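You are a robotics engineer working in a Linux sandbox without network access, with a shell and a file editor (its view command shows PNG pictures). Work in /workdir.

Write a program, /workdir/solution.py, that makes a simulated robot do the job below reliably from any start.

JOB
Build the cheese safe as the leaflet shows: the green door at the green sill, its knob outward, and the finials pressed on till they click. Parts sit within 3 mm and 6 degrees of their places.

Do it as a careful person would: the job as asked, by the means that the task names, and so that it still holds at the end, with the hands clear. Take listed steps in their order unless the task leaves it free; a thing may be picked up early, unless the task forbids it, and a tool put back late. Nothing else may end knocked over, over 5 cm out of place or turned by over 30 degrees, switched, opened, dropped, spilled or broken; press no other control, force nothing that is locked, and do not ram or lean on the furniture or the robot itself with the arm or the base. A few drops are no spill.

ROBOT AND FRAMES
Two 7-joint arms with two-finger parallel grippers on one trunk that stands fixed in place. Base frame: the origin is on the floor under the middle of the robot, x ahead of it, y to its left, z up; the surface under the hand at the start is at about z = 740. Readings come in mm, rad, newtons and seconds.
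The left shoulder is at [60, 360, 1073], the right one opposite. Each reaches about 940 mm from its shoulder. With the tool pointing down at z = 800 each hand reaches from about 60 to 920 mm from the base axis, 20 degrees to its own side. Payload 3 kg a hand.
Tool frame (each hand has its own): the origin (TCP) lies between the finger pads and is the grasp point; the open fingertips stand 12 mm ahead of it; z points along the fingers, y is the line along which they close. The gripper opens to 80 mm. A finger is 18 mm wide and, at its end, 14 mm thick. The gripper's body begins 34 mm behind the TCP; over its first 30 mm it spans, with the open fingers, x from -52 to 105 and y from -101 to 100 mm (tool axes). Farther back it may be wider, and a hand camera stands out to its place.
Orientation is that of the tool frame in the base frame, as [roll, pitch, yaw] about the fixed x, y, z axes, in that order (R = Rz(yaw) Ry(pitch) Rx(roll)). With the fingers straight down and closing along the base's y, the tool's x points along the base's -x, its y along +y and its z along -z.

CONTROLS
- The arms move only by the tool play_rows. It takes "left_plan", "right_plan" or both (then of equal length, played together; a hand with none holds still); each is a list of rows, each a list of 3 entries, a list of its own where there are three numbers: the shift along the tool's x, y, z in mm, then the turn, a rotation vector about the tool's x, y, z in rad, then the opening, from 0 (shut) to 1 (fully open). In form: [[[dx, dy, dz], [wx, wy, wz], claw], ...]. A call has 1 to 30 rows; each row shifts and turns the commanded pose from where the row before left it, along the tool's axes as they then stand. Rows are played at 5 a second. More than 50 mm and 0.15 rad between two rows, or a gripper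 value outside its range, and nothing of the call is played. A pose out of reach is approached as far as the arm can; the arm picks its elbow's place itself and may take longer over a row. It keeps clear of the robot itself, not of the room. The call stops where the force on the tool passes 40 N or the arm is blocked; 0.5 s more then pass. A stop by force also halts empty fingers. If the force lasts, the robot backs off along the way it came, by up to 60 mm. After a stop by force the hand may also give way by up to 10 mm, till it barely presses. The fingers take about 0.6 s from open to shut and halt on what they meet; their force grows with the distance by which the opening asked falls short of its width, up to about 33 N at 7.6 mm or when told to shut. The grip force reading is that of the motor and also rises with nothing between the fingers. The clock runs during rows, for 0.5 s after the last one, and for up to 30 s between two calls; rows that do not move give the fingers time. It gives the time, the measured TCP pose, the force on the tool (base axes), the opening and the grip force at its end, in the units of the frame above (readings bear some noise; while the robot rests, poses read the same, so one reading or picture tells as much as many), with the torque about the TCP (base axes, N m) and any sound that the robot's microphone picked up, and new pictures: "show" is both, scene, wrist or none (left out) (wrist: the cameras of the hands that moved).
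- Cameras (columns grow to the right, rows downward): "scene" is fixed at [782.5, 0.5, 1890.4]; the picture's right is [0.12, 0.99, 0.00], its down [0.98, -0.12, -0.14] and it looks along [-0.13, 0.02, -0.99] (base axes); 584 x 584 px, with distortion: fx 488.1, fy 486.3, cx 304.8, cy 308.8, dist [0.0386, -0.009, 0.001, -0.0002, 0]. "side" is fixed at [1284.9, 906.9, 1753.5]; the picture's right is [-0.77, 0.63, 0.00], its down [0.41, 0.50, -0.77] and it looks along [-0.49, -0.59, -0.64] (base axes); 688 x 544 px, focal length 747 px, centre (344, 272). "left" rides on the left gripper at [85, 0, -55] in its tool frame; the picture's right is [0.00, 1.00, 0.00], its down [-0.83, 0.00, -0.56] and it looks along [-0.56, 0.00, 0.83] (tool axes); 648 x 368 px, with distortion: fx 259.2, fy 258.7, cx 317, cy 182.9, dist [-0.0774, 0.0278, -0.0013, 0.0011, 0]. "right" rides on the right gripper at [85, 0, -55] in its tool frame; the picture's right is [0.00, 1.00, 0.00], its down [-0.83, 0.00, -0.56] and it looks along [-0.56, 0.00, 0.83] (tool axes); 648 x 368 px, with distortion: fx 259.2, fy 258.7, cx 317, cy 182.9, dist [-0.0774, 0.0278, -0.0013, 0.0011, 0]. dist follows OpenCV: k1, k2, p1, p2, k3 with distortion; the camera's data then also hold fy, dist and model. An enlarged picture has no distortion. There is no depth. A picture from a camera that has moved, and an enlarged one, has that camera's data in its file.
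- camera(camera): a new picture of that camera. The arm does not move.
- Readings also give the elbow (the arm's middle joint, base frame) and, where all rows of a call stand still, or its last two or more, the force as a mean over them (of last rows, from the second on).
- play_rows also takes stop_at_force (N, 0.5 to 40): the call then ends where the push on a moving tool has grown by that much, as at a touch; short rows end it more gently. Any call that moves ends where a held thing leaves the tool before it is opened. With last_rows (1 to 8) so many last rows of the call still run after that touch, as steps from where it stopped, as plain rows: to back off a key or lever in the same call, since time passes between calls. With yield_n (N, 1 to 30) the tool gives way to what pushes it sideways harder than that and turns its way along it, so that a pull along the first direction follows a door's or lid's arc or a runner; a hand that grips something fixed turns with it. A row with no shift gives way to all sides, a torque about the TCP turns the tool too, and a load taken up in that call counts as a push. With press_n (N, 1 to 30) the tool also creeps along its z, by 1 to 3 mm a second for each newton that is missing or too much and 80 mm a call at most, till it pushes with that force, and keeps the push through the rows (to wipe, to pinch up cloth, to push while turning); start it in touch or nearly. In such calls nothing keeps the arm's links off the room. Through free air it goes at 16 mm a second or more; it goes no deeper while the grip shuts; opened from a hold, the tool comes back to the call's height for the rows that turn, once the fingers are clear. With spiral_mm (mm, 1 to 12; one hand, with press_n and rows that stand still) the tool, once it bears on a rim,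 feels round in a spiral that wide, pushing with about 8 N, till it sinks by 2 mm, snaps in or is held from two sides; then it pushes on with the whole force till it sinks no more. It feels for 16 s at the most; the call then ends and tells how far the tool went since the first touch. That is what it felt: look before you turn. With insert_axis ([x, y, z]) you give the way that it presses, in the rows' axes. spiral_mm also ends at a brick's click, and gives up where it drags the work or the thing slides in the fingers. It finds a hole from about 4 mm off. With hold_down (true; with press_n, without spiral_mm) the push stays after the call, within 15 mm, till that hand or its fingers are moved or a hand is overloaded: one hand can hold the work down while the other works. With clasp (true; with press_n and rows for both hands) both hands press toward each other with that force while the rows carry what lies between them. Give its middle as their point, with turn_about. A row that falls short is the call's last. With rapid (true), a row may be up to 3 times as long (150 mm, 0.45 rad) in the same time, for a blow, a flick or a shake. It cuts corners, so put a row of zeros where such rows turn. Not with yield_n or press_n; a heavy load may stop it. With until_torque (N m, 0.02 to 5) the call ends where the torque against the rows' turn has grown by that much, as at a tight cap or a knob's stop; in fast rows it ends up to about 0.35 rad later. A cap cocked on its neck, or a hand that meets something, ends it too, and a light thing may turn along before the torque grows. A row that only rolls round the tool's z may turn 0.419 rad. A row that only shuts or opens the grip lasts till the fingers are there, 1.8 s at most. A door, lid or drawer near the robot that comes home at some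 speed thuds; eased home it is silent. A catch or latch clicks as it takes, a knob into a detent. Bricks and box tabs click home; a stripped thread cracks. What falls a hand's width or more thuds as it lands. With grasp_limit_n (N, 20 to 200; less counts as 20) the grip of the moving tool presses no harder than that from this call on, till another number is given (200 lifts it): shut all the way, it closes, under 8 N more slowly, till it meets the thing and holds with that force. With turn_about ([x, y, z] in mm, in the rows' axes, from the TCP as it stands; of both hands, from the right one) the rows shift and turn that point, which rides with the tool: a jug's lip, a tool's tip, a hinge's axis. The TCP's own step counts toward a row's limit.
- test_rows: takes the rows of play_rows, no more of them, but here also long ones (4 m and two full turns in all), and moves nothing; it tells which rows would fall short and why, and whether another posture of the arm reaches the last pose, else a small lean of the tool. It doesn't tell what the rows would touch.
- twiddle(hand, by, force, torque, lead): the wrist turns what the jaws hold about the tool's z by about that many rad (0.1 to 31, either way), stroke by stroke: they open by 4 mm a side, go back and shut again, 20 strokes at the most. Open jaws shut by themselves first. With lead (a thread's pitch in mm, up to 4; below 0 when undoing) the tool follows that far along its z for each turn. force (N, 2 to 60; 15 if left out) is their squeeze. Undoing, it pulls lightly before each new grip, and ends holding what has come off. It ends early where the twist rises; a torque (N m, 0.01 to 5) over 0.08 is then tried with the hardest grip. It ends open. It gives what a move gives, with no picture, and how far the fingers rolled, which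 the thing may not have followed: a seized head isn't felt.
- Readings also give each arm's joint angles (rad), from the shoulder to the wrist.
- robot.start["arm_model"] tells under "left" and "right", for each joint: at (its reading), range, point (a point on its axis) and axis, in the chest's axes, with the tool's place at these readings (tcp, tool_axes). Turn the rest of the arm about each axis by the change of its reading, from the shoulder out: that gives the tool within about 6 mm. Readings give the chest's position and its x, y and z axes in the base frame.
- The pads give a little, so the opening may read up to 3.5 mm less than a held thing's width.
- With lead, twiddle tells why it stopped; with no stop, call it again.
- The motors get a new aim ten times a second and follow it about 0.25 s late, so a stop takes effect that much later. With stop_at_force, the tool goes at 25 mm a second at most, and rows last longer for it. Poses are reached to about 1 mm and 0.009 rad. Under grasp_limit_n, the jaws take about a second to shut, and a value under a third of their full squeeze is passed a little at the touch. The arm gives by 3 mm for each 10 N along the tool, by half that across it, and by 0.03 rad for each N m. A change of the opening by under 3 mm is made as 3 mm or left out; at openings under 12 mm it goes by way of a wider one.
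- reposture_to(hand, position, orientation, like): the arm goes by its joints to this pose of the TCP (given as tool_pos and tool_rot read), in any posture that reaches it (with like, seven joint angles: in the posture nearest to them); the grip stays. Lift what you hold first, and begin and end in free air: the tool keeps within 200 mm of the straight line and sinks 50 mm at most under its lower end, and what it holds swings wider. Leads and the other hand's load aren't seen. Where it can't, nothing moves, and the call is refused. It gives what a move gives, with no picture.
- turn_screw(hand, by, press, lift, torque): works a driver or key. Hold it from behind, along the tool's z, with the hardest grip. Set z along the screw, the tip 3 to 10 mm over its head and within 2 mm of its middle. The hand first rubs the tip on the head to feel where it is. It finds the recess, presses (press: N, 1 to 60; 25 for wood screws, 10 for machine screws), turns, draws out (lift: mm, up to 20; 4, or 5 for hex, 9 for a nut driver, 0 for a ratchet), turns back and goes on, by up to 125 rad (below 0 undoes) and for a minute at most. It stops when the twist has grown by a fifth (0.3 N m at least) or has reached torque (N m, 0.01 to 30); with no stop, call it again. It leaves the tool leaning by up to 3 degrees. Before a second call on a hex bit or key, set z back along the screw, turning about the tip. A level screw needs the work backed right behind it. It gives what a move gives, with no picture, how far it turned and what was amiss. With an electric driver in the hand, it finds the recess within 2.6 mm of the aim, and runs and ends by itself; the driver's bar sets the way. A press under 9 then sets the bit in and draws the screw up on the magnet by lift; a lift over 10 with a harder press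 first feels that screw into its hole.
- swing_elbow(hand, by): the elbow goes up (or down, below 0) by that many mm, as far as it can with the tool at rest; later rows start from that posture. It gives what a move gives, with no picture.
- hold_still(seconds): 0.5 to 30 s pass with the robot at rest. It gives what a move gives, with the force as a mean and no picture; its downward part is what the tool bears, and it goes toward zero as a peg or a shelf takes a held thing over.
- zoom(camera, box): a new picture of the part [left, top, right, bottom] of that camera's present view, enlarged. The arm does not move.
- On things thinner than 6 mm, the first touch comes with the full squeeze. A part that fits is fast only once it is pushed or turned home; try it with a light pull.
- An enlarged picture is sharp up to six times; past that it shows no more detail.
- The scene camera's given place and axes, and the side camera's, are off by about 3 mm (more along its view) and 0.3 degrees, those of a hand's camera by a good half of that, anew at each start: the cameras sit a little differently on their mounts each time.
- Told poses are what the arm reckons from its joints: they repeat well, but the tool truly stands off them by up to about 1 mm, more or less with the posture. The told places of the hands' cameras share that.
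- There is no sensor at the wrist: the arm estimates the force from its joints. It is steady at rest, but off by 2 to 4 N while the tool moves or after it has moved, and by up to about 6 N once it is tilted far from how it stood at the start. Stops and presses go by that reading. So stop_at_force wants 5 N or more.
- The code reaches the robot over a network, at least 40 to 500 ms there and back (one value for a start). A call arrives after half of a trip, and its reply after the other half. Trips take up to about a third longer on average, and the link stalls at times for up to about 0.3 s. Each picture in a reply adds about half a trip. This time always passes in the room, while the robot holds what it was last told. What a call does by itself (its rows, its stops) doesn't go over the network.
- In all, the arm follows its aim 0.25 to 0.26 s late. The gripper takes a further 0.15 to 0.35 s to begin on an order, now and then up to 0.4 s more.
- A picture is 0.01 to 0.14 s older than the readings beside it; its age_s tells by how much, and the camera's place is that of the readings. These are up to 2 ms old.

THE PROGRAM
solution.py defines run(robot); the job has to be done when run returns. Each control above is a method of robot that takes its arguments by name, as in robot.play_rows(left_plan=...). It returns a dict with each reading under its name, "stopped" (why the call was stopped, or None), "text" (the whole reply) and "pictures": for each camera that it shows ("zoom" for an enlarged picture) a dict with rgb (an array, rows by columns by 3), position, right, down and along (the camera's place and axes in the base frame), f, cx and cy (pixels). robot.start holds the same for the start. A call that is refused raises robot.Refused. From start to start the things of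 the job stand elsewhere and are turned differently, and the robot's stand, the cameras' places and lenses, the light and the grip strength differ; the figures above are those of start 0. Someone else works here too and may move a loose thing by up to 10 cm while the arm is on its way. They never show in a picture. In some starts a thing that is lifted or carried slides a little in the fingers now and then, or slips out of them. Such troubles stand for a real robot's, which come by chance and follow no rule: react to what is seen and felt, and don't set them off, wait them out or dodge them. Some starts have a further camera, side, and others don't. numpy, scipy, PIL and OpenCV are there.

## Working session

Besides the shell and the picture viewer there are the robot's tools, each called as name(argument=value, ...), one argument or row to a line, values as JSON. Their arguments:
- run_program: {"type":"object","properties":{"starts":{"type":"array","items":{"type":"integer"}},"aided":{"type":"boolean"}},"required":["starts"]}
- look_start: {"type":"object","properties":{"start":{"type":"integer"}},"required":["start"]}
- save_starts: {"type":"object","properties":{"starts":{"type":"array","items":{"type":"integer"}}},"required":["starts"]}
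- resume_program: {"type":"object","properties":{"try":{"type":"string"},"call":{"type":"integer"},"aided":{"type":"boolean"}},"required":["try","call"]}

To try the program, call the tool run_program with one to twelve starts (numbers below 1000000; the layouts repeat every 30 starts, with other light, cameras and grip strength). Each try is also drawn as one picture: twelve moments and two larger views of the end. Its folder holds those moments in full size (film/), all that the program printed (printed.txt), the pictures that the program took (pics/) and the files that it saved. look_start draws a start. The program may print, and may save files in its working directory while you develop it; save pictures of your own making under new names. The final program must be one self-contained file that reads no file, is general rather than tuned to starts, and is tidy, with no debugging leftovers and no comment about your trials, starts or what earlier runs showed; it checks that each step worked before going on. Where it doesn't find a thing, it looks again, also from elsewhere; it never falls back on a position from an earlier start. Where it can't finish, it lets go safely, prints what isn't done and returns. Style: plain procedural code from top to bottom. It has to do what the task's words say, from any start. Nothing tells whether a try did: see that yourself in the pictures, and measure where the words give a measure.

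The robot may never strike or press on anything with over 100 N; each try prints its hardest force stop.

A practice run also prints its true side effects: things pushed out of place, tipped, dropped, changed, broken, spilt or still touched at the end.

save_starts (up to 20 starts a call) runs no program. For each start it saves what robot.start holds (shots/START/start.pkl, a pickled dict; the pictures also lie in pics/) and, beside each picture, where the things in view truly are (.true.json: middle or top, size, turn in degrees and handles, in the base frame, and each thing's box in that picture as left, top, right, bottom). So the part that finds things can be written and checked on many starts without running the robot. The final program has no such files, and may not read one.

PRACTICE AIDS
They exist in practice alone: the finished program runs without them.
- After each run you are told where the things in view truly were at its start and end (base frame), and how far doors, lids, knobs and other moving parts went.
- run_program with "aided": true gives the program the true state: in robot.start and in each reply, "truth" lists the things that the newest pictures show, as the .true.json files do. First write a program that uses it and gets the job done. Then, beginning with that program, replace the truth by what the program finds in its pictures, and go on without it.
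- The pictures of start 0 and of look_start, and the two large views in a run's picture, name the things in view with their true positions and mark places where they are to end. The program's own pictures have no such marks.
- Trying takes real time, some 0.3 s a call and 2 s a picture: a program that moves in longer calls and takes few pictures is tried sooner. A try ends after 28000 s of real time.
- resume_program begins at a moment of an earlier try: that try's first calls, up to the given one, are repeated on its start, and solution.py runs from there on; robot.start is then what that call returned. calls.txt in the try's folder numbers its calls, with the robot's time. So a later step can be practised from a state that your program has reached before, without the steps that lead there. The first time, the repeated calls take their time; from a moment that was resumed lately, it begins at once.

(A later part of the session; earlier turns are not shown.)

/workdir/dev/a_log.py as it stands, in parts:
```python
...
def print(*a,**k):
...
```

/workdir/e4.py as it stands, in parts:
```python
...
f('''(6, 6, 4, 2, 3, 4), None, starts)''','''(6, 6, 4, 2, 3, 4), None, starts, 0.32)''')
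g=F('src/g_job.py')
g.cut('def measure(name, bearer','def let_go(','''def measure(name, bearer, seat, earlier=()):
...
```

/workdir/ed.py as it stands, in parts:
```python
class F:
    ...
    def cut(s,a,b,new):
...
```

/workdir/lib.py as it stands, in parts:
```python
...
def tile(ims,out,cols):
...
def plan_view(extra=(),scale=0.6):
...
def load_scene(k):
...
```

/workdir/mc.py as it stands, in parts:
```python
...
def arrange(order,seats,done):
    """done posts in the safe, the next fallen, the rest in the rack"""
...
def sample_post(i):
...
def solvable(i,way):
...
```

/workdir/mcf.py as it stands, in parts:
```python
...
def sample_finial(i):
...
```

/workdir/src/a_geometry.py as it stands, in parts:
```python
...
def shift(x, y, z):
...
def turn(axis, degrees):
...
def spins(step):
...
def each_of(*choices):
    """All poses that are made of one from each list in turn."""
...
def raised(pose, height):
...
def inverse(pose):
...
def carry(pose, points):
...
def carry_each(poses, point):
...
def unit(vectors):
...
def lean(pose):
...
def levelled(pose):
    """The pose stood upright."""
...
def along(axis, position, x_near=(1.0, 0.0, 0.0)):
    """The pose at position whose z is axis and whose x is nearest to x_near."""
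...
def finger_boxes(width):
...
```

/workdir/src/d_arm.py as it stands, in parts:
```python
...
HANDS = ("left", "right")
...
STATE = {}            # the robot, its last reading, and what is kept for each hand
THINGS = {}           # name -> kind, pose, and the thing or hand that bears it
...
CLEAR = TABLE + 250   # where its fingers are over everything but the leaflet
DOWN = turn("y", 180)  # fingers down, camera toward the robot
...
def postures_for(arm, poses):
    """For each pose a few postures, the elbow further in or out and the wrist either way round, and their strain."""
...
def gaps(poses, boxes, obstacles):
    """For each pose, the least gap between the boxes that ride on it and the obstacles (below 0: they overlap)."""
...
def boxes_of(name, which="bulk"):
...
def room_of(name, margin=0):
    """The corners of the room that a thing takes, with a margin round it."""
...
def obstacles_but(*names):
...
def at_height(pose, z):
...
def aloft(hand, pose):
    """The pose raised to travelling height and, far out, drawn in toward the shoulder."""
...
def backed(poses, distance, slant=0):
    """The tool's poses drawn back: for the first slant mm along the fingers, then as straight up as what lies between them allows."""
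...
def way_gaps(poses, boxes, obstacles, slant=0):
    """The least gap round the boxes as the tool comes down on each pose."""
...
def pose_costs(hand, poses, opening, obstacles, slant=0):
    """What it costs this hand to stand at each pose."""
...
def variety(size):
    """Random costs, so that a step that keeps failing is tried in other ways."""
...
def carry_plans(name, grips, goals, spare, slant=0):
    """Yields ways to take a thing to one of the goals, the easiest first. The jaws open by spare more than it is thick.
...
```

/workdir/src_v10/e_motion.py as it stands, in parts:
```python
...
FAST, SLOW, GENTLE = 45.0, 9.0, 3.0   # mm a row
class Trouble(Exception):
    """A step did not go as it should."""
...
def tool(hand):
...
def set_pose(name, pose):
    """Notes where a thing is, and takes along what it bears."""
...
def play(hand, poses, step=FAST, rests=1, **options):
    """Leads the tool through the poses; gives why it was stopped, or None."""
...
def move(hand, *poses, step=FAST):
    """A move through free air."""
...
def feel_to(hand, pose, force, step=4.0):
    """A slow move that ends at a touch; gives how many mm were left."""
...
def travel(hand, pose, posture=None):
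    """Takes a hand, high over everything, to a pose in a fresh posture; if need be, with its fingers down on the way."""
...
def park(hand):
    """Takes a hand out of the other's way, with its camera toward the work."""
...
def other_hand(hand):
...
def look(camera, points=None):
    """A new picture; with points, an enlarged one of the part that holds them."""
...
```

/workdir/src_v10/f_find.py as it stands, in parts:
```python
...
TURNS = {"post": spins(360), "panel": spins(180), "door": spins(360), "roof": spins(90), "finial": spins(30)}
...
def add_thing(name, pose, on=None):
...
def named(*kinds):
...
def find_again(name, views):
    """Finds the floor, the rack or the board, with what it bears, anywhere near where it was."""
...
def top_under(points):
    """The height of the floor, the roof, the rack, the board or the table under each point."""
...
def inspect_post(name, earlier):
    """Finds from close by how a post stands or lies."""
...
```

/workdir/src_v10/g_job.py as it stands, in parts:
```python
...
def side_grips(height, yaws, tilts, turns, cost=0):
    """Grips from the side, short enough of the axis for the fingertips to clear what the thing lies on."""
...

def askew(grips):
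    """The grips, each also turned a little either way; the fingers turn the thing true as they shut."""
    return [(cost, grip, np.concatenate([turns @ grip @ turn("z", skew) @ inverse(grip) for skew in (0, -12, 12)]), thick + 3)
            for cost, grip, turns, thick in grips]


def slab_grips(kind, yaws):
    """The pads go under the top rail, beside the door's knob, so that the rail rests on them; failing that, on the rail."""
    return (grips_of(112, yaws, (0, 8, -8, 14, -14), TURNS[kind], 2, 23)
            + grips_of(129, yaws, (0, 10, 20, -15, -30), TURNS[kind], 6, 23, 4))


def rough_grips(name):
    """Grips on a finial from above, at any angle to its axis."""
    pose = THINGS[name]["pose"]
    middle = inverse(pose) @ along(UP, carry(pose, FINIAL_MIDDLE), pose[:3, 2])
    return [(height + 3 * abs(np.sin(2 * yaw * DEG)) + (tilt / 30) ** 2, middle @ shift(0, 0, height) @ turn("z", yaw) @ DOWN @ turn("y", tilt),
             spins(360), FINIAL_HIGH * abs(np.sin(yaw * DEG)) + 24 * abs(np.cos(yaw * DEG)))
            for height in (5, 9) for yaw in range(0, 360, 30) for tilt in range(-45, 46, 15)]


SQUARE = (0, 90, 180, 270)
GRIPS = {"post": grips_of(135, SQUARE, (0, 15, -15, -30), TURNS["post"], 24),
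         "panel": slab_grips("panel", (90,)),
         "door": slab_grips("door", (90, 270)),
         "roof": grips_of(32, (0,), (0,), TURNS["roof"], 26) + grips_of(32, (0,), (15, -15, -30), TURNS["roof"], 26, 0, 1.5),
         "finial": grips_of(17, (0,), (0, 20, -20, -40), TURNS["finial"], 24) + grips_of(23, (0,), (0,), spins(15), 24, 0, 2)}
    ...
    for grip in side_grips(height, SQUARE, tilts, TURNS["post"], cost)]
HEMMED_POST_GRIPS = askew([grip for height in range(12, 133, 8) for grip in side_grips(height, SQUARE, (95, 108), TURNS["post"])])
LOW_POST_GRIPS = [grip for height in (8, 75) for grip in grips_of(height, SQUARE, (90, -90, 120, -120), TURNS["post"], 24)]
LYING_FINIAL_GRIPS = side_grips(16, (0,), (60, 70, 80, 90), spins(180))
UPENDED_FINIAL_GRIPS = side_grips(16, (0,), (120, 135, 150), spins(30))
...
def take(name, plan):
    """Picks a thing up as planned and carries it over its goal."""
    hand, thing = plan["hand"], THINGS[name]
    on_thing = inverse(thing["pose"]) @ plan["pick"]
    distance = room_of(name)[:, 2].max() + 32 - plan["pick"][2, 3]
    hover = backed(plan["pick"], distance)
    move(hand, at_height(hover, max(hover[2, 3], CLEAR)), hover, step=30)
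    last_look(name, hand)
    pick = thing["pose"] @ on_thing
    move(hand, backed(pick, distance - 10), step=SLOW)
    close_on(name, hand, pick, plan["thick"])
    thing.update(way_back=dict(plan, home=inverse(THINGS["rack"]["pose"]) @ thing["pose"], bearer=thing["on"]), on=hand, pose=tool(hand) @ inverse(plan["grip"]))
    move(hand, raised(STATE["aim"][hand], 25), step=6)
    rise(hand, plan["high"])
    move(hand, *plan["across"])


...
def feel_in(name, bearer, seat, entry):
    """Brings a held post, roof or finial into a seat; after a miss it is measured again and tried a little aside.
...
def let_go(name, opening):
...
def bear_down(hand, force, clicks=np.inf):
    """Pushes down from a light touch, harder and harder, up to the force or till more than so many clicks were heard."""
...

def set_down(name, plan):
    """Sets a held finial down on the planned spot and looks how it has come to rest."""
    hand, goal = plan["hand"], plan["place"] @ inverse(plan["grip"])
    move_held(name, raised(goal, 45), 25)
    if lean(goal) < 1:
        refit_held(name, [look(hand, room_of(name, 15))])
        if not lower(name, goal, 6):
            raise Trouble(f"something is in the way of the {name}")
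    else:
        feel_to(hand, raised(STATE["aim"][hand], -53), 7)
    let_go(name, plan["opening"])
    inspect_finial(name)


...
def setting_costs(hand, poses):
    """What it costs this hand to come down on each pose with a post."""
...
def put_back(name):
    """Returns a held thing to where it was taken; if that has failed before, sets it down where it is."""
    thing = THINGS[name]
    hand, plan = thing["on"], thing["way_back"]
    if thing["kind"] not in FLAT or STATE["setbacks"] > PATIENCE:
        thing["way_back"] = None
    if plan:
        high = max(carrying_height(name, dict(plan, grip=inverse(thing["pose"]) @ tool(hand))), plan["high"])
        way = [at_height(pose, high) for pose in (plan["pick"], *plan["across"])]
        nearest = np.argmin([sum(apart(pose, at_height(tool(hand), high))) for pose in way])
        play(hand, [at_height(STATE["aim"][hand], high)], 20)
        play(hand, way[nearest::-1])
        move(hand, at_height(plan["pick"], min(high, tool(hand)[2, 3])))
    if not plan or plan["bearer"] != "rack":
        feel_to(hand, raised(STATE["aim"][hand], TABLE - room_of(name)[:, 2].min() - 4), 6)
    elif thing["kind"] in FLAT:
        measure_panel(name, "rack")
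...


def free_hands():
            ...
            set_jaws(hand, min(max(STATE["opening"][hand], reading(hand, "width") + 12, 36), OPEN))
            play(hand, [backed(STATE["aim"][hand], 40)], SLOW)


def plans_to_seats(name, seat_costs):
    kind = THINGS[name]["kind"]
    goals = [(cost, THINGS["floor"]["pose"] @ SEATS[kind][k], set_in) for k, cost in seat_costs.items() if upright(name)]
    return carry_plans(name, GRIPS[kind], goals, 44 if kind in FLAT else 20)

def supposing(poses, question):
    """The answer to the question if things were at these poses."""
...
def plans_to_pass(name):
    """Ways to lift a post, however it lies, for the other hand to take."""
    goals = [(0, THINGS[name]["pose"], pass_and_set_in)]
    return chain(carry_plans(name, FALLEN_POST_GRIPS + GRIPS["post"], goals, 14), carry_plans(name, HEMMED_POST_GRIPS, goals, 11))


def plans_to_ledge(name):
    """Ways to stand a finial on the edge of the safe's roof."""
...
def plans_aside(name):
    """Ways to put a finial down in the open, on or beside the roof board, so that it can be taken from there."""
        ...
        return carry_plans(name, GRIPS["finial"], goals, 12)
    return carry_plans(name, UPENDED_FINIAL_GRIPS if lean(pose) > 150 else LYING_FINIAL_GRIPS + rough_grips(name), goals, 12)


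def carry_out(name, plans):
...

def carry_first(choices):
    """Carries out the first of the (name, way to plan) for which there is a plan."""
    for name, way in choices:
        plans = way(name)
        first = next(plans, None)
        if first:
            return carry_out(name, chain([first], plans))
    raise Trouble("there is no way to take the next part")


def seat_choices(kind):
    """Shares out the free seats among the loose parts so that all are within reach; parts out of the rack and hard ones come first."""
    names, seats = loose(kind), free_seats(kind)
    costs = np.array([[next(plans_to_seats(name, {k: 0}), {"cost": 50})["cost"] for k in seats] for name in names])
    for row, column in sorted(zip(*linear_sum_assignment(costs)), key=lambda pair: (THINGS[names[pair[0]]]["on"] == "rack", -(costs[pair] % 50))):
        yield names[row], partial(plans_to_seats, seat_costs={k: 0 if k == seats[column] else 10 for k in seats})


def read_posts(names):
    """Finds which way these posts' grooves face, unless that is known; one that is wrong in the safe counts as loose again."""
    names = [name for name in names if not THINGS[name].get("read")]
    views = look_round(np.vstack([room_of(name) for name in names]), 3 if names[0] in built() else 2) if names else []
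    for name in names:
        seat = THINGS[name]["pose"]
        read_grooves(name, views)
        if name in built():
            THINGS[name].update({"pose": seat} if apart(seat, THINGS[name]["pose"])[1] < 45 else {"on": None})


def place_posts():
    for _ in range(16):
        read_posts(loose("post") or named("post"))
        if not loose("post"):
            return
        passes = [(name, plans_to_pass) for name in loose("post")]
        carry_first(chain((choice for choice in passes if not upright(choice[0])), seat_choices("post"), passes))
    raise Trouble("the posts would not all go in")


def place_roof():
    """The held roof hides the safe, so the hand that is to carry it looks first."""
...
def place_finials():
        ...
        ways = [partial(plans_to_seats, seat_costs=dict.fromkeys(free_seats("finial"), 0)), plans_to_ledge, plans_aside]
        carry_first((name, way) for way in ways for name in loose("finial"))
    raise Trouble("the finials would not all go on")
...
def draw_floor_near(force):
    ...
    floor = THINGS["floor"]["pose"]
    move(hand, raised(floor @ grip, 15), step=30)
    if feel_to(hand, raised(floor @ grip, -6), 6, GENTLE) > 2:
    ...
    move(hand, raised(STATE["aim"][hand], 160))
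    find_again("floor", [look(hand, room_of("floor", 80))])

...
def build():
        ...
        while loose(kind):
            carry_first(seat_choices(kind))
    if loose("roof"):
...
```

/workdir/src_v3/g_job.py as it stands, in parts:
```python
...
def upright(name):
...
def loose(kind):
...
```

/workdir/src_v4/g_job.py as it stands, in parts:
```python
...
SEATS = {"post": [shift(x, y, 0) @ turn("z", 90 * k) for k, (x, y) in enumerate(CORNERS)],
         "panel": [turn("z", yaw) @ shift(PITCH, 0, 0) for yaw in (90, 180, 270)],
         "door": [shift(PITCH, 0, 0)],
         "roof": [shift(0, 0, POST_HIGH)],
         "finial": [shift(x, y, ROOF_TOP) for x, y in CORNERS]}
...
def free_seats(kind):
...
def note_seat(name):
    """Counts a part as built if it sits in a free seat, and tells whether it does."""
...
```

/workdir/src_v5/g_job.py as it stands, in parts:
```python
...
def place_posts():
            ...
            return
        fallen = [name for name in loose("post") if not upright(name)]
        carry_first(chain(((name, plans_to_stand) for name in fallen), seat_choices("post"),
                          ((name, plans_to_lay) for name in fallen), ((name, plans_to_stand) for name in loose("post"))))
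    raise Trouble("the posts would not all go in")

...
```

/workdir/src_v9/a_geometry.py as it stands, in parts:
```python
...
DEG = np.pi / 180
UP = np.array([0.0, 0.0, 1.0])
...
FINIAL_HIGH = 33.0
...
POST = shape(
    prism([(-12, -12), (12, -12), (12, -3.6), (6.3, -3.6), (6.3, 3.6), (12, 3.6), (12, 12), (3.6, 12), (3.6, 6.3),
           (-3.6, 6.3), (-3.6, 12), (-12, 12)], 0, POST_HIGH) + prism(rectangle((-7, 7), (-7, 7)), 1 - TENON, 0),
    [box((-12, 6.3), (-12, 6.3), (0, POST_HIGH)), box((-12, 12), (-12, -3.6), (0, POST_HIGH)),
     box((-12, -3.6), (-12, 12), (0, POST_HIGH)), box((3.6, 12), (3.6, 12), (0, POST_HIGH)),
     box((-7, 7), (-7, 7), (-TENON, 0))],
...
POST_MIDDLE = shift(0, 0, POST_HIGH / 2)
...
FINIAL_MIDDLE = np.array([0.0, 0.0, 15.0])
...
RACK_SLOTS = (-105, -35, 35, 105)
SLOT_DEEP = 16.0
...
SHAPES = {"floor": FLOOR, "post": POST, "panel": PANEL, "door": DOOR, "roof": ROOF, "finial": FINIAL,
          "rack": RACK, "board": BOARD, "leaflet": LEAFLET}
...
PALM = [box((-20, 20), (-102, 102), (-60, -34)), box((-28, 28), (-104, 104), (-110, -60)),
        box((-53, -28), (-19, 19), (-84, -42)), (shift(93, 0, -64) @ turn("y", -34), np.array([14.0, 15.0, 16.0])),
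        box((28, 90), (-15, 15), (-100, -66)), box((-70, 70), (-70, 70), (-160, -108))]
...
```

```bash
cd /workdir; cat > e2.py <<'EOF'
from ed import F
d=F('src/d_arm.py')
d('pose_costs(hand, places, thick + spare, obstacles, slant)\n','pose_costs(hand, places, thick + spare, obstacles)\n')
d('''        lifted, over = (at_height(option[end] @ shift(0, 0, -option["slant"]), high) for end in ("pick", "place"))
''','''        lifted, over = at_height(option["pick"] @ shift(0, 0, -option["slant"]), high), at_height(option["place"], high)
''')
d('''def with_paths(name, options):''','''def hemmed_plans(name, families, goals, slant=0):
    """Like carry_plans, for a thing that leaves the hand little room; only the roomiest of very many grips are gone through.
    families: (cost, the tool's poses on the thing, a twist of the tool that the shutting fingers take out, thickness)."""
    obstacles, pose, grips = obstacles_but(name), THINGS[name]["pose"], []
    for cost, poses, twist, thick in families:
        poses = poses[(pose @ poses @ twist)[:, 2, 2] < 0.1]
        poses = poses[gaps(pose @ poses @ twist, finger_boxes(thick + TIGHT), obstacles) > -2]
        poses = poses[gaps(pose @ poses @ twist, PALM, obstacles + boxes_of(name)) > 0]
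        costs = np.min([pose_costs(hand, pose @ poses @ twist, thick + TIGHT, obstacles, slant) for hand in HANDS], 0) + cost
        grips += [(total, (cost, grip, (grip @ twist @ inverse(grip))[None], thick)) for total, grip in zip(costs, poses) if total < np.inf]
    grips = [grip for _, grip in sorted(grips, key=lambda pair: pair[0])[:90]]
    for first in range(0, len(grips), 15):
        yield from carry_plans(name, grips[first:first + 15], goals, TIGHT, slant)


def with_paths(name, options):''')
d('''NEAR = 30.0 ''','''TIGHT = 11.0          # the least by which the jaws open wider than a thing
SLANT = 70.0          # how far they come in along the fingers to get under the roof's edge
NEAR = 30.0 ''')
d('''    way = [backed(poses, distance, slant) for distance in (0, 15, 35, 60, 90, 130, 170) if distance <= 100 + slant]
    return gaps(np.concatenate(way), boxes, obstacles).reshape(len(way), -1).min(0)''','''    way = [backed(poses, distance, slant) for distance in (0, 15, 35, 60, 90, 130, 170) if distance <= 100 + slant]
    return gaps(np.concatenate(way), boxes, obstacles).reshape(len(way), len(poses)).min(0)''')
EOF
python e2.py; cat > mc2.py <<'EOF'
from mc import *
def side_poses(heights,tilts):
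    return each_of([shift(0,0,h) for h in heights],spins(90),[DOWN@shift(s*5.5,0,0)@turn('y',-s*t) for s in (-1,1) for t in tilts])
BODY=side_poses(range(2,139,8),range(20,161,10))
def fam(skews,rolls): return [(abs(s)/6+abs(r)/3,BODY,turn('z',s)@turn('x',r),24+.28*abs(s)+.3*abs(r)) for s in skews for r in rolls]
PIN=[(4,side_poses((152,160),range(10,121,10))@shift(0,0,0),turn('z',s),10) for s in (0,)]
V={'true':fam([0],[0]),'sk12':fam([-12,12],[0]),'sk24':fam([-24,24],[0]),'roll':fam([0,-12,12],[-12,12]),'pin':PIN}
if __name__=='__main__':
  for i in map(int,sys.argv[1:]):
    out=[]
    for k,f in V.items():
        t=time.time(); st,p=solvable(i,lambda n: hemmed_plans(n,f,[(0,THINGS[n]['pose'],pass_and_set_in)])); out.append(f"{k}:"+('-' if p is None else f"{st}c{p['cost']:.0f}")+f'({time.time()-t:.0f}s)')
    print(i,*out,flush=True)
EOF
export OMP_NUM_THREADS=1 OPENBLAS_NUM_THREADS=1; (timeout 560 python mc2.py 7 19 21 26 30 35 37 41 45 > o1.txt 2>&1 & timeout 560 python mc2.py 54 64 87 97 117 127 134 135 > o2.txt 2>&1; wait); cat o1.txt o2.txt
```

```text
7 true:-(1s) sk12:-(2s) sk24:-(1s) roll:-(2s) pin:-(0s)
19 true:-(1s) sk12:-(2s) sk24:-(2s) roll:-(3s) pin:-(0s)
21 true:0c1(1s) sk12:0c3(1s) sk24:0c6(1s) roll:-(2s) pin:1c6(0s)
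26 true:-(1s) sk12:41c7(1s) sk24:-(1s) roll:-(2s) pin:-(0s)
30 true:-(1s) sk12:-(2s) sk24:41c10(2s) roll:-(5s) pin:-(0s)
35 true:0c1(0s) sk12:0c3(1s) sk24:0c5(1s) roll:0c5(2s) pin:-(0s)
37 true:-(0s) sk12:-(1s) sk24:-(1s) roll:41c10(2s) pin:-(0s)
41 true:-(1s) sk12:-(1s) sk24:-(1s) roll:-(3s) pin:-(0s)
45 true:-(0s) sk12:40c6(1s) sk24:0c6(0s) roll:0c5(1s) pin:0c8(0s)
54 true:-(0s) sk12:-(1s) sk24:0c7(0s) roll:0c10(1s) pin:-(0s)
64 true:-(1s) sk12:-(1s) sk24:-(1s) roll:-(3s) pin:-(0s)
87 true:-(1s) sk12:-(1s) sk24:-(1s) roll:-(2s) pin:-(0s)
97 true:-(0s) sk12:-(1s) sk24:-(1s) roll:-(2s) pin:-(0s)
117 true:0c1(1s) sk12:0c3(1s) sk24:0c5(1s) roll:0c5(1s) pin:-(0s)
127 true:-(0s) sk12:-(0s) sk24:-(0s) roll:40c13(1s) pin:0c6(0s)
134 true:-(0s) sk12:-(1s) sk24:-(0s) roll:-(1s) pin:-(0s)
135 true:-(1s) sk12:-(2s) sk24:-(1s) roll:-(4s) pin:-(0s)
```

```bash
cd /workdir; cat > e3.py <<'EOF'
from ed import F
g=F('src/g_job.py')
g.cut('def askew(grips):','def slab_grips(','')
g.cut('def rough_grips(name):','SQUARE = ','''def rough_grips(name):
    """Families of grips on a finial from above, at any angle to its axis."""
    pose = THINGS[name]["pose"]
    middle = inverse(pose) @ along(UP, carry(pose, FINIAL_MIDDLE), pose[:3, 2])
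    return [(height + 3 * abs(np.sin(2 * yaw * DEG)) + abs(roll) / 5,
             each_of([middle @ shift(0, 0, height) @ turn("z", yaw)], spins(180), [DOWN @ turn("y", tilt) @ turn("x", roll) for tilt in range(-60, 61, 10)]),
             np.eye(4), FINIAL_HIGH * abs(np.sin(yaw * DEG)) + 24 * abs(np.cos(yaw * DEG)))
            for height in (5, 9) for yaw in range(0, 180, 15) for roll in (0, -12, 12)]


''')
g('''HEMMED_POST_GRIPS = askew([grip for height in range(12, 133, 8) for grip in side_grips(height, SQUARE, (95, 108), TURNS["post"])])
''','''ALL_POST_GRIPS = each_of([shift(0, 0, height) for height in range(2, 139, 8)], [grip[1] for grip in side_grips(0, SQUARE, range(20, 161, 10), None)])
HEMMED_POST_GRIPS = [(abs(skew) / 4, ALL_POST_GRIPS, turn("z", skew), 24 + abs(skew) / 3) for skew in (0, -11, 11, -22, 22)]
''')
g('''    distance = room_of(name)[:, 2].max() + 32 - plan["pick"][2, 3]
    hover = backed(plan["pick"], distance)
''','''    distance = max(room_of(name)[:, 2].max() + 32 - plan["pick"][2, 3], slant)
    hover = backed(plan["pick"], distance, slant)
''')
g('''    hand, thing = plan["hand"], THINGS[name]
    on_thing''','''    hand, slant, thing = plan["hand"], plan["slant"], THINGS[name]
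    on_thing''')
g('backed(pick, distance - 10), step=SLOW)','backed(pick, distance - 10, slant), step=SLOW)')
g('''    move(hand, raised(STATE["aim"][hand], 25), step=6)
''','''    drawn = STATE["aim"][hand] @ shift(0, 0, -slant)
    move(hand, drawn, raised(drawn, 25), step=6)
''')
g('''def set_down(name, plan):''','''def set_in_rack(name, plan):
    slot = inverse(THINGS["rack"]["pose"]) @ plan["place"] @ inverse(plan["grip"])
    feel_in(name, "rack", slot, SLOT_DEEP)
    let_go(name, plan["opening"])
    THINGS[name].update(pose=THINGS["rack"]["pose"] @ slot, on="rack", read=False)


def set_down(name, plan):''')
g('''        way = [at_height(pose, high) for pose in (plan["pick"], *plan["across"])]
''','''        way = [at_height(pose, high) for pose in (plan["pick"] @ shift(0, 0, -plan["slant"]), *plan["across"])]
''')
g('''        move(hand, at_height(plan["pick"], min(high, tool(hand)[2, 3])))''','''        move(hand, at_height(way[0], min(high, tool(hand)[2, 3])))''')
g('''            play(hand, [backed(STATE["aim"][hand], 40)], SLOW)
''','''            slant = max((0, SLANT), key=lambda slant: min(way_gaps(tool(hand)[None], PALM, obstacles_but(), slant)[0], 0))
            play(hand, [backed(STATE["aim"][hand], max(slant, 40), slant)], SLOW)
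''')
g('''def plans_to_seats(name, seat_costs):
    kind = THINGS[name]["kind"]
    goals = [(cost, THINGS["floor"]["pose"] @ SEATS[kind][k], set_in) for k, cost in seat_costs.items() if upright(name)]
''','''def uncovered(name, poses):
    """For each pose, whether the thing would be clear there of the other loose posts and finials."""
    strays = [b for other in loose("post", "finial") if other != name for b in boxes_of(other)]
    return gaps(np.array(poses), SHAPES[THINGS[name]["kind"]]["bulk"], strays) > 0 if strays else np.ones(len(poses), bool)


def plans_to_seats(name, seat_costs):
    kind = THINGS[name]["kind"]
    seats = THINGS["floor"]["pose"] @ SEATS[kind]
    goals = [(cost, seats[k], set_in) for k, cost in seat_costs.items() if upright(name) and uncovered(name, seats)[k]]
''')
g('carry_plans(name, HEMMED_POST_GRIPS, goals, 11))\n','''hemmed_plans(name, HEMMED_POST_GRIPS, goals))


def can_take(name, poses):
    """Whether a fallen post could be lifted if things were at these poses."""
    return supposing(poses, lambda: next(plans_to_pass(name), None) is not None)


def room_choices(name):
    """Moves of as few standing posts as may be, to free seats or into the rack, that let a hand get at a fallen one."""
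    standing = [other for other in named("post") if other != name and upright(other)]
    gone = (dict.fromkeys(group, shift(0, 0, 0)) for size in (1, 2, 3) for group in combinations(standing, size))
    gone = next((poses for poses in gone if can_take(name, poses)), {})
    places = [(0, THINGS["floor"]["pose"] @ SEATS["post"][k][None], set_in) for k in free_seats("post")]
    places += [(6, THINGS["rack"]["pose"] @ shift(x, 100, 26) @ spins(90), set_in_rack) for x in RACK_SLOTS]
    for other in gone:
        goals = [(cost, pose, finish) for cost, poses, finish in places
                 if uncovered(other, poses)[0] and can_take(name, {**gone, other: poses[0]}) for pose in poses]
        yield other, partial(carry_plans, grips=GRIPS["post"], goals=goals, spare=20)
''')
g('''    return carry_plans(name, UPENDED_FINIAL_GRIPS if lean(pose) > 150 else LYING_FINIAL_GRIPS + rough_grips(name), goals, 12)
''','''    if lean(pose) > 150:
        return carry_plans(name, UPENDED_FINIAL_GRIPS, goals, 12)
    return chain(carry_plans(name, LYING_FINIAL_GRIPS, goals, 12), *(hemmed_plans(name, rough_grips(name), goals, slant) for slant in (0, SLANT)))
''')
g.cut('def carry_first(choices):','def seat_choices(','''def carry_first(choices):
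    """Carries out the first of the (name, way to plan) for which there is a plan, and tells whether there was one."""
    for name, way in choices:
        plans = way(name)
        first = next(plans, None)
        if first:
            carry_out(name, chain([first], plans))
            return True
    return False


def carry_next(choices):
    if not carry_first(choices):
        raise Trouble("there is no way to take the next part")


def drag(hand, start, change, force):
    """Presses the fingertips on what they touch at start and draws it by the change of pose; gives the change that they made."""
    made = np.eye(4)
    move(hand, raised(start, 15), step=30)
    if feel_to(hand, raised(start, -6), 6, GENTLE) > 2:
        before = tool(hand)
        for _ in range(3):
            bear_down(hand, force)
            if not play(hand, [at_height(change @ before, STATE["aim"][hand][2, 3])], step=6):
                break
        made = tool(hand) @ inverse(before)
    play(hand, [raised(STATE["aim"][hand], 35)], step=SLOW)
    move(hand, raised(STATE["aim"][hand], 160))
    return made


def drag_plan(name):
    """A way to slide a lying post, lengthwise or toward the robot, to where it can be lifted: hand, its pose and the shift."""
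    pose, obstacles = THINGS[name]["pose"], obstacles_but(name)
    middle, axis = (pose @ POST_MIDDLE)[:3, 3], unit(pose[:3, 2] * [1, 1, 0])
    tips = [DOWN @ turn("y", tilt) @ shift(0, 0, -12) for tilt in (0, -15, 15, -30, 30, -45, 45)]
    tips = [raised(tip, 9 * abs(tip[2, 0])) for tip in tips]
    for way in [length * toward for length in (60, 110, 160) for toward in (axis, -axis, *carry_each(spins(30)[4:9], [1, 0, 0]))]:
        steps = np.array([shift(*way * part + 4 * UP) for part in np.linspace(0, 1, 9)])
        leads = (0, 25, 50) if abs(unit(way) @ axis) > 0.9 else (0,)
        starts = each_of([shift(*middle + 12 * UP + lead * np.sign(way @ axis) * axis) for lead in leads], spins(15), tips)
        if top_under(middle + way) == top_under(middle) and gaps(steps @ pose, POST["bulk"], obstacles).min() > -1:
            costs = np.array([sum(pose_costs(hand, step @ starts, 0, obstacles) for step in steps[::4]) for hand in HANDS]) - 4 * starts[:, 2, 2] ** 2
            if np.isfinite(costs).any() and can_take(name, {name: shift(*way) @ pose}):
                which, best = np.unravel_index((costs + variety(costs.shape)).argmin(), costs.shape)
                return HANDS[which], starts[best], way
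    return None


def drag_out(name):
    """Slides a lying post to where it can be lifted, and tells whether there was a way to."""
    plan = drag_plan(name) if lean(THINGS[name]["pose"]) == 90 else None
    if plan:
        hand, start, way = plan
        postures, costs = postures_for(STATE["arm"][hand], start[None])
        park(other_hand(hand))
        STATE["opening"][hand] = 0
        travel(hand, aloft(hand, start), postures[0, costs.argmin()])
        move(hand, at_height(start, CLEAR))
        set_pose(name, drag(hand, start, shift(*way), 12) @ THINGS[name]["pose"])
        inspect_post(name, [])
        if name not in THINGS:
            raise Trouble(f"the {name} is not where it was drawn")
    return plan is not None


''')
g('''        passes = [(name, plans_to_pass) for name in loose("post")]
        carry_first(chain((choice for choice in passes if not upright(choice[0])), seat_choices("post"), passes))
''','''        fallen = [name for name in loose("post") if not upright(name)]
        if not carry_first(chain([(name, plans_to_pass) for name in fallen], *map(room_choices, fallen))) and not any(map(drag_out, fallen)):
            carry_next(chain(seat_choices("post"), [(name, plans_to_pass) for name in loose("post") if upright(name)]))
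''')
g('        carry_first((name, way) for way','        carry_next((name, way) for way')
g('            carry_first(seat_choices(kind))','            carry_next(seat_choices(kind))')
g.cut('''    move(hand, raised(floor @ grip, 15), step=30)''','''    find_again("floor", [look(hand, room_of("floor", 80))])''','''    set_pose("floor", at_height(levelled(drag(hand, floor @ grip, home @ inverse(floor), force) @ floor), floor[2, 3]))
''')
g('lean(THINGS[name]["pose"]) == 90 else','abs(lean(THINGS[name]["pose"]) - 90) < 4 else')
EOF
python e3.py; cat > mc3.py <<'EOF'
from mc import *
def simulate(i):
    name,seats,done=sample_post(i); log=[]
    for it in range(9):
        p=next(plans_to_pass(name),None)
        if p: return log+[f"take{p['cost']:.0f}"]
        moved=False
        for other,way in room_choices(name):
            p=next(way(other),None)
            if p:
                THINGS[other].update(pose=p['place']@inverse(p['grip']),on='rack' if p['finish'] is set_in_rack else None)
                if p['finish'] is set_in: assert note_seat(other)
                log.append('rack' if p['finish'] is set_in_rack else 'seat'); moved=True; break
        if moved: continue
        d=drag_plan(name) if abs(lean(THINGS[name]['pose'])-90)<4 else None
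        if d: set_pose(name,shift(*d[2])@THINGS[name]['pose']); log.append(f'drag{d[2].round().tolist()}'); continue
        for other,way in seat_choices('post'):
            p=next(way(other),None)
            if p:
                THINGS[other].update(pose=p['place']@inverse(p['grip']),on=None); assert note_seat(other); log.append('next'); moved=True; break
        if moved: continue
        if STATE['setbacks']: break
        STATE['setbacks']=4; log.append('sb')
    return log+['NONE',f"lean{lean(THINGS[name]['pose']):.0f}",(THINGS[name]['pose']@POST_MIDDLE)[:3,3].round().tolist()]
if __name__=='__main__':
  for i in map(int,sys.argv[1:]):
    t=time.time(); r=simulate(i)
    if len(r)>1: print(i,*r,f'{time.time()-t:.0f}s',flush=True)
EOF
export OMP_NUM_THREADS=1 OPENBLAS_NUM_THREADS=1; (timeout 560 python mc3.py 7 19 21 26 30 35 37 41 45 > o1.txt 2>&1 & timeout 560 python mc3.py 54 64 87 97 117 127 134 135 > o2.txt 2>&1; wait); cat o1.txt o2.txt
```

```text
7 sb NONE lean90 [883.0, -139.0, 752.0] 75s
19 seat take3 17s
26 seat seat take1 26s
30 next sb take13 43s
37 seat seat take8 25s
41 seat take9 19s
54 seat take12 6s
64 rack take3 12s
87 seat take7 11s
97 seat seat take11 27s
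127 seat take4 12s
134 seat take7 9s
135 next next sb NONE lean101 [818.0, -186.0, 766.0] 61s
```

```bash
cd /workdir; cat > e4.py <<'EOF'
from ed import F
g=F('src/g_job.py')
g('''    grips = {hand: [(cost + setting_costs(hand, seats @ grip).min(), grip)''','''    seats = seats[uncovered(name, seats)]
    grips = {hand: [(cost + setting_costs(hand, seats @ grip).min(initial=np.inf), grip)''')
EOF
python e4.py; cat > mc4.py <<'EOF'
from mc3 import *
import mc3
def trough(i):
    rng=np.random.default_rng(i); load_scene(SC[i%len(SC)])
    order,seats,done=rng.permutation(4),rng.permutation(4),rng.integers(4); arrange(order,seats,done)
    P=THINGS['rack']['pose']@shift(rng.uniform(-50,50),rng.uniform(58,67),24)@turn('y',rng.choice([-90,90]))@turn('z',90*rng.integers(4))@inverse(POST_MIDDLE)
    name=f'post {done+1}'; add_thing(name,P); return name,seats,done
mc3.sample_post=trough
for i in map(int,sys.argv[1:]):
    t=time.time(); r=simulate(i); print(i,*r,f'{time.time()-t:.0f}s',flush=True)
EOF
export OMP_NUM_THREADS=1 OPENBLAS_NUM_THREADS=1; (timeout 560 python mc4.py 0 1 2 3 4 5 > o1.txt 2>&1 & timeout 560 python mc4.py 6 7 8 9 10 11 > o2.txt 2>&1; wait); cat o1.txt o2.txt
```

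```text
0 next next next drag[-160.0, 0.0, -0.0] take5 124s
1 sb drag[-110.0, -1.0, 0.0] take11 43s
2 next next sb drag[-110.0, -0.0, 0.0] take9 97s
3 next next next sb NONE lean90 [563.0, -332.0, 764.0] 139s
4 next next next sb drag[-110.0, -0.0, 0.0] take6 141s
6 next next drag[-160.0, 0.0, 0.0] take8 88s
7 sb drag[-110.0, 0.0, -0.0] take9 43s
8 next drag[-160.0, 2.0, 0.0] take5 54s
9 next sb drag[-160.0, -0.0, 0.0] take5 87s
10 next sb NONE lean90 [672.0, -285.0, 764.0] 75s
11 drag[-60.0, 0.0, 0.0] take9 14s
```

```bash
cd /workdir; cat > t80.py <<'EOF'
import sys; A=sys.argv[1:]; sys.argv=sys.argv[:1]
from mc4 import *
ims=[]
for i in map(int,A):
    name,seats,done=trough(i)
    for n,k in zip([n for n in named('post') if THINGS[n]['on']=='rack'],seats[done+1:]): add_thing(n,THINGS['floor']['pose']@SEATS['post'][k],'floor'); THINGS[n]['seat']=k
    ims.append(plan_view()); pose=THINGS[name]['pose']; obstacles=obstacles_but(name)
    middle, axis = (pose @ POST_MIDDLE)[:3, 3], unit(pose[:3, 2] * [1, 1, 0])
    tips = [DOWN @ turn("y", tilt) @ shift(0, 0, -12) for tilt in (0, -15, 15, -30, 30, -45, 45)]
    tips = [raised(tip, 9 * abs(tip[2, 0])) for tip in tips]
    for way in [l*t for l in (60,110,160) for t in (axis,-axis)]:
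        steps = np.array([shift(*way * part + 4 * UP) for part in np.linspace(0, 1, 9)])
        starts = each_of([shift(*middle + 12 * UP + lead * np.sign(way @ axis) * axis) for lead in (0,25,50)], spins(15), tips)
        r=[]
        for sb in (0,4):
            STATE['setbacks']=sb
            costs = np.array([sum(pose_costs(hand, step @ starts, 0, obstacles) for step in steps[::4]) for hand in HANDS]); r+=[np.isfinite(costs).sum(1).tolist(),can_take(name,{name:shift(*way)@pose})]
        print(i,way.round().tolist(),top_under(middle + way) == top_under(middle),gaps(steps @ pose, POST["bulk"], obstacles).min().round(1),r)
tile(ims,'pics/a.png',3)
EOF
python t80.py 3 10 2
```

```text
3 [-60.0, -0.0, 0.0] True 4.0 [[0, 0], False, [0, 0], False]
3 [60.0, 0.0, -0.0] True 4.0 [[0, 0], False, [0, 0], False]
3 [-110.0, -0.0, 0.0] True 4.0 [[0, 0], True, [0, 0], True]
3 [110.0, 0.0, -0.0] True 4.0 [[0, 0], True, [0, 0], True]
3 [-160.0, -0.0, 0.0] False 4.0 [[0, 0], True, [0, 1], True]
3 [160.0, 0.0, -0.0] False 4.0 [[0, 1], True, [0, 3], True]
10 [-60.0, -0.0, -0.0] True 2.2 [[0, 0], False, [0, 0], False]
10 [60.0, 0.0, 0.0] True 2.2 [[0, 0], False, [0, 0], False]
10 [-110.0, -1.0, -0.0] True 2.2 [[0, 0], True, [0, 0], True]
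10 [110.0, 1.0, 0.0] True 2.2 [[0, 0], False, [0, 0], False]
10 [-160.0, -1.0, -0.0] False 2.2 [[0, 1], True, [0, 1], True]
10 [160.0, 1.0, 0.0] False 2.2 [[0, 1], False, [0, 1], False]
2 [-60.0, -0.0, 0.0] True 3.4 [[0, 0], False, [0, 0], False]
2 [60.0, 0.0, -0.0] True 3.4 [[0, 0], False, [0, 0], False]
2 [-110.0, -0.0, 0.0] True 3.4 [[0, 0], True, [0, 2], True]
2 [110.0, 0.0, -0.0] True 3.4 [[0, 0], False, [0, 0], False]
2 [-160.0, -0.0, 0.0] False 3.4 [[0, 1], True, [0, 2], True]
2 [160.0, 0.0, -0.0] False 3.4 [[0, 0], False, [0, 0], False]
```

View /workdir/pics/a.png

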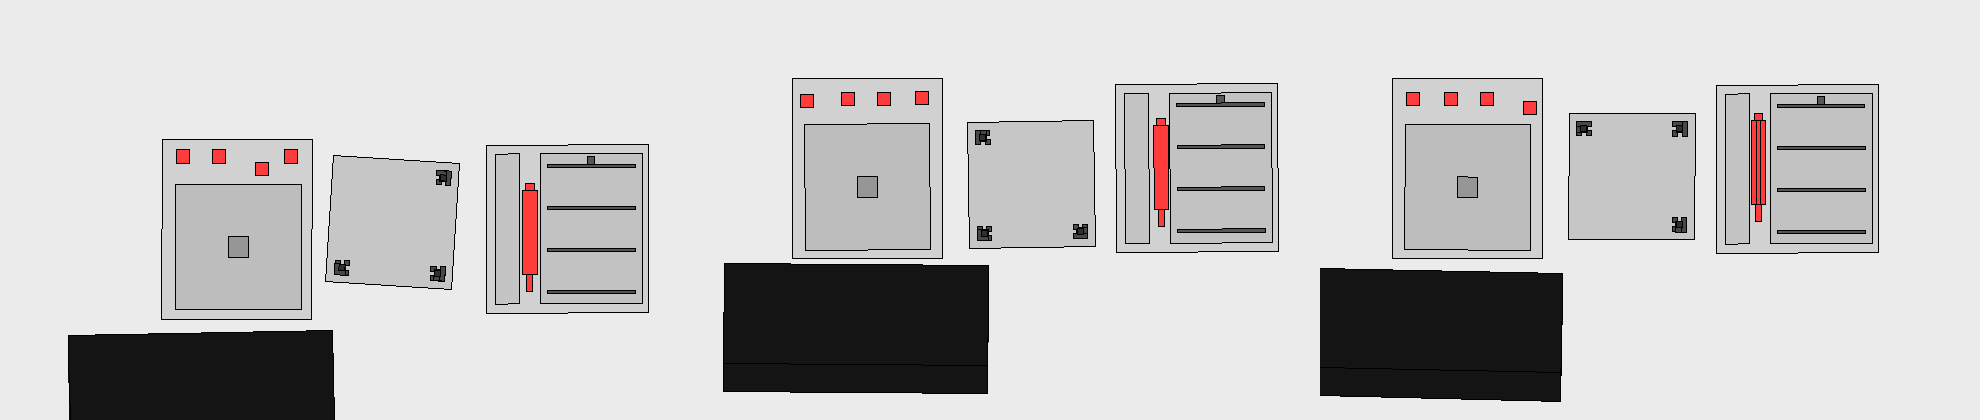

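```bash
cd /workdir; cat > e5.py <<'EOF'
from ed import F
g=F('src/g_job.py')
g.cut('def can_take(name, poses):','def plans_to_ledge(','''def can_lift(name):
    return next(plans_to_pass(name), None) is not None


def room_choices(name, possible):
    """Moves of as few standing posts as may be, to free seats or into the rack, after which something is possible with a fallen one."""
    standing, possible = [other for other in named("post") if other != name and upright(other)], partial(possible, name)
    gone = (dict.fromkeys(group, np.eye(4)) for size in (1, 2, 3) for group in combinations(standing, size))
    gone = next((poses for poses in gone if supposing(poses, possible)), {})
    places = [(0, THINGS["floor"]["pose"] @ SEATS["post"][k][None], set_in) for k in free_seats("post")]
    places += [(6, THINGS["rack"]["pose"] @ shift(x, 100, 26) @ spins(90), set_in_rack) for x in RACK_SLOTS]
    for other in gone:
        goals = [(cost, pose, finish) for cost, poses, finish in places
                 if uncovered(other, poses)[0] and supposing({**gone, other: poses[0]}, possible) for pose in poses]
        yield other, partial(carry_plans, grips=GRIPS["post"], goals=goals, spare=20)


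''')
g.cut('def drag_plan(name):','def drag_out(','''def drag_plan(name):
    """A way to slide a post that lies level, lengthwise or toward the robot, to where it can be lifted: the hand, its pose and the shift."""
    pose, obstacles = THINGS[name]["pose"], obstacles_but(name)
    if abs(lean(pose) - 90) > 4:
        return None
    middle, axis = (pose @ POST_MIDDLE)[:3, 3], unit(pose[:3, 2] * [1, 1, 0])
    tips = [shift(0, 0, 9 * abs(np.sin(tilt * DEG))) @ DOWN @ turn("y", tilt) @ shift(0, 0, -12) for tilt in range(-56, 57, 8)]
    starts = each_of([along(UP, middle + 12 * UP + lead * axis, axis) for lead in (0, -30, 30, -58, 58)], spins(15), tips)
    starts = starts[gaps(starts, PALM, obstacles) > 0]
    leads = (carry_each(starts, [0, 0, 12]) - middle) @ axis
    costs = np.array([pose_costs(hand, raised(starts, 4), 0, obstacles) for hand in HANDS]) - 4 * starts[:, 2, 2] ** 2
    for way in [length * toward for length in (50, 80, 110, 140) for toward in (axis, -axis, *spins(30)[4:9, :3, 0])]:
        steps = np.array([shift(*way * part + 4 * UP) for part in np.linspace(0, 1, 9)])
        if top_under(middle + way) == top_under(middle) and gaps(steps @ pose, POST["bulk"], obstacles).min() > -1:
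            straight = (np.abs(leads) < 1) | (np.sign(leads) * (unit(way) @ axis) > 0.9)
            totals = np.where(straight, costs + variety(costs.shape), np.inf)
            for hand, total in zip(HANDS, totals):
                for step in steps[::-4]:
                    total[total < np.inf] += pose_costs(hand, step @ starts[total < np.inf], 0, obstacles)
            if np.isfinite(totals).any() and supposing({name: shift(*way) @ pose}, partial(can_lift, name)):
                which, best = np.unravel_index(totals.argmin(), totals.shape)
                return HANDS[which], starts[best], way
    return None


''')
g('''    plan = drag_plan(name) if abs(lean(THINGS[name]["pose"]) - 90) < 4 else None
''','''    plan = drag_plan(name)
''')
g('''def seat_choices(kind):''','''def get_at(name):
    """Does the next thing that helps a hand to a fallen post, and tells whether there was one."""
    return carry_first(room_choices(name, can_lift)) or drag_out(name) or carry_first(room_choices(name, drag_plan))


def seat_choices(kind):''')
g('''        if not carry_first(chain([(name, plans_to_pass) for name in fallen], *map(room_choices, fallen))) and not any(map(drag_out, fallen)):
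''','''        if not carry_first((name, plans_to_pass) for name in fallen) and not any(map(get_at, fallen)):
''')
m=F('mc3.py')
m.cut('        moved=False','        for other,way in seat_choices','''        def room(test):
            for other,way in room_choices(name,test):
                p=next(way(other),None)
                if p:
                    THINGS[other].update(pose=p['place']@inverse(p['grip']),on='rack' if p['finish'] is set_in_rack else None)
                    if p['finish'] is set_in: assert note_seat(other)
                    log.append('rack' if p['finish'] is set_in_rack else 'seat'); return True
        if room(can_lift): continue
        d=drag_plan(name)
        if d: set_pose(name,shift(*d[2])@THINGS[name]['pose']); log.append(f'drag{d[2].round().tolist()}'); continue
        if room(drag_plan): continue
        moved=False
''')
EOF
python e5.py; export OMP_NUM_THREADS=1 OPENBLAS_NUM_THREADS=1; (timeout 570 python mc4.py 0 1 2 3 4 5 > o1.txt 2>&1 & timeout 570 python mc4.py 10 6 7 8 9 11 > o2.txt 2>&1; wait); cat o1.txt o2.txt
```

```text
0 seat seat drag[-110.0, 0.0, -0.0] take7 106s
1 drag[-110.0, -1.0, 0.0] take9 11s
2 seat seat drag[-140.0, -0.0, 0.0] take8 90s
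3 seat drag[80.0, 0.0, -0.0] take7 35s
4 seat seat drag[-110.0, -0.0, 0.0] take6 95s
5 drag[-140.0, -0.0, -0.0] take6 19s
10 seat drag[-140.0, -1.0, -0.0] take8 35s
6 seat seat drag[-140.0, 0.0, 0.0] take9 87s
7 drag[-110.0, 0.0, -0.0] take8 12s
8 seat drag[80.0, -1.0, -0.0] take11 32s
9 seat drag[50.0, 0.0, -0.0] take11 30s
11 drag[-50.0, 0.0, 0.0] take9 12s
```

```bash
cd /workdir; cat > mcf2.py <<'EOF'
from mcf import *
for i in map(int,sys.argv[1:]):
    name=sample_finial(i); STATE['setbacks']=3; t=time.time()
    p=next(plans_to_ledge(name),None) or next(plans_aside(name),None)
    print(i,'NONE' if p is None else sp(p)+f" slant {p['slant']}",f'{time.time()-t:.0f}s',flush=True)
EOF
export OMP_NUM_THREADS=1 OPENBLAS_NUM_THREADS=1; (timeout 570 python mcf2.py 22 40 58 62 14 60 > o1.txt 2>&1 & timeout 570 python mcf2.py 17 23 31 87 7 > o2.txt 2>&1; wait); cat o1.txt o2.txt; ls runs/039_start34/*.pkl | tail -12 | tr '\n' ' '; cat dev/x_slip.py dev/c_diag.py
```

```text
22 NONE 16s
40 left c14.2 to set_down grip [-9.0, -0.0, 15.0] tilt 41/41 yaw -99/-90 at [721.0, 486.0, 765.0] slant 70.0 17s
58 left c13.0 to set_down grip [-9.0, -0.0, 15.0] tilt 20/20 yaw -91/-120 at [691.0, 225.0, 777.0] slant 0 16s
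62 left c10.1 to set_down grip [-5.0, 0.0, 15.0] tilt 23/23 yaw -85/-45 at [681.0, 485.0, 761.0] slant 0 15s
14 NONE 15s
60 left c16.6 to set_down grip [-9.0, -0.0, 15.0] tilt 41/41 yaw 49/60 at [741.0, 305.0, 777.0] slant 70.0 14s
17 NONE 14s
23 NONE 15s
31 left c17.1 to set_down grip [-9.0, 0.0, 15.0] tilt 41/41 yaw 63/135 at [735.0, 357.0, 777.0] slant 0 15s
87 NONE 17s
7 NONE 14s
runs/039_start34/calls.pkl runs/039_start34/fits.pkl runs/039_start34/things1.pkl runs/039_start34/things2.pkl runs/039_start34/things3.pkl runs/039_start34/things4.pkl runs/039_start34/things5.pkl runs/039_start34/things6.pkl runs/039_start34/things7.pkl _take=take
def take(name,plan):
    if name.startswith('post') and name not in DEV.setdefault('dropped',set()):
        DEV['dropped'].add(name)
        rng=np.random.default_rng(int(abs(STATE['robot'].start['left_tool_pos'][0])*10)+len(DEV['dropped'])+SEED)
        k=rng.integers(-2,14); plan=dict(plan,across=plan['across'][:k+1] if k>=0 else [at_height(plan['pick'],plan['high']+1)])
        _take(name,plan); print('DROP',name,k,tool(plan['hand'])[:3,3].round())
        set_jaws(plan['hand'],30); set_jaws(plan['hand'],0)
    _take(name,plan)
SEED=0
def build():
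    for force in (16, 20, 24, 20, 16, 24):
        draw_floor_near(force)
    place_posts()
    park('left');park('right');_truth_dump('end')
def _truth_dump(tag):
    t=[]
    for c in STATE['camera']:
        if c not in HANDS: STATE['robot'].camera(camera=c); t+=DEV['truth'] or []
    t={(x['name'],str(x.get('centre'))):x for x in t}.values()
    print('TRUTH',tag,'; '.join(f"{x['name'].split()[-1]} {[int(v) for v in x['centre']]} {x.get('yaw') or 0:.0f}"+(f" t{x['tilt']}" if x.get('tilt') else '') for x in t if 'centre' in x and x['name'].split()[-1] in('floor','post','panel','door','roof','finial')))
_ts=take_stock
def take_stock(n):
    DEV['quiet']=n==0
    try: _ts(n)
    finally:
        DEV['quiet']=False
        if n: _truth_dump('at stock'); pickle.dump(({k:{a:b for a,b in t.items() if a!='way_back'} for k,t in THINGS.items()},STATE['arm']),open(f'things{n}.pkl','wb'))
    print('FOUND','; '.join(f"{n} {_show(t['pose'])}" for n,t in THINGS.items() if 'seat' not in t and (n.split()[0] not in('post','panel','door') or t['pose'][2,2]<.99)))
_find=find
def find(kind,views,near=None):
    P=_find(kind,views,near)
    m=SEARCHES[kind]
    print('    find',kind,None if P is None else (round(_fit(views,m[0],P,(1,1,3,0,0,.5))[1],2), float(round(colour_at(views,carry(P,m[3]),m[4]),2)) if m[3] else ''))
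    return P
_rg=read_grooves
def read_grooves(name,views):
    DEV['quiet']=True
    try: _rg(name,views)
    finally: DEV['quiet']=False
    P=THINGS[name]['pose']; print('    grooves',name,_show(P))
_fi=finial_in
def finial_in(views,point):
    DEV['quiet']=True; P=_fi(views,point); DEV['quiet']=False
    print('    finial_in',[v['tag'] for v in views],np.round(point).tolist(),None if P is None else (np.round(carry(P,[0,0,16.5]),1).tolist(),np.round(P[:3,2],2).tolist()))
    return P
_bf=best_fit
def best_fit(views,model,starts,spread,axes=None,others=()):
    q=DEV.get('quiet'); DEV['quiet']=True
    P,s=_bf(views,model,starts,spread,axes,others); DEV['quiet']=q
    pose=starts[0]; A=pose if axes is None else axes; D=inverse(A)@P@inverse(pose)@A
    kind=_kind(model)
    print(f"    fit{len(DEV['fits'])} {kind}{'H' if DEV.get('held') else '' if len(starts)==1 else '*'} {[v.get('tag') for v in views]} s{s:.2f} d{np.round(D[:3,3],1).tolist()} r{np.round(rotvec(D[:3,:3])/DEG,1).tolist()} -> {_show(P)}")
    if DEV.get('held') and (apart(D,np.eye(4))[0]>5 or apart(D,np.eye(4))[1]>4): print(f"SLID {kind} #{DEV['n']} s{s:.2f} d{np.round(D[:3,3],1).tolist()} r{np.round(rotvec(D[:3,:3])/DEG,1).tolist()}")
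    DEV['fits'].append(dict(views=[{k:x for k,x in v.items() if k!='rgb'} for v in views],model=kind if kind!='comb' else model,pose=pose,starts=starts,spread=spread,axes=axes,others=others,result=P))
    return P,s
_rh=refit_held
def refit_held(name,views):
    DEV['held']=True
    try: _rh(name,views)
    finally: DEV['held']=False
_fp=fit_post
def fit_post(views,middle,others):
    DEV['quiet']=True; P,s=_fp(views,middle,others); DEV['quiet']=False
    print(f"    fit_post from {middle[:3,3].round().tolist()} a{s:.0f} mid {carry(P,[0,0,78]).round(1).tolist()} z{P[:3,2].round(2).tolist()} x{P[:3,0].round(2).tolist()}")
    return P,s
_gs=green_spot
def green_spot(*a):
    r=_gs(*a); print(f"    green {r[0]:.2f} {r[1].tolist()}"); return r
PATIENCE=6
```

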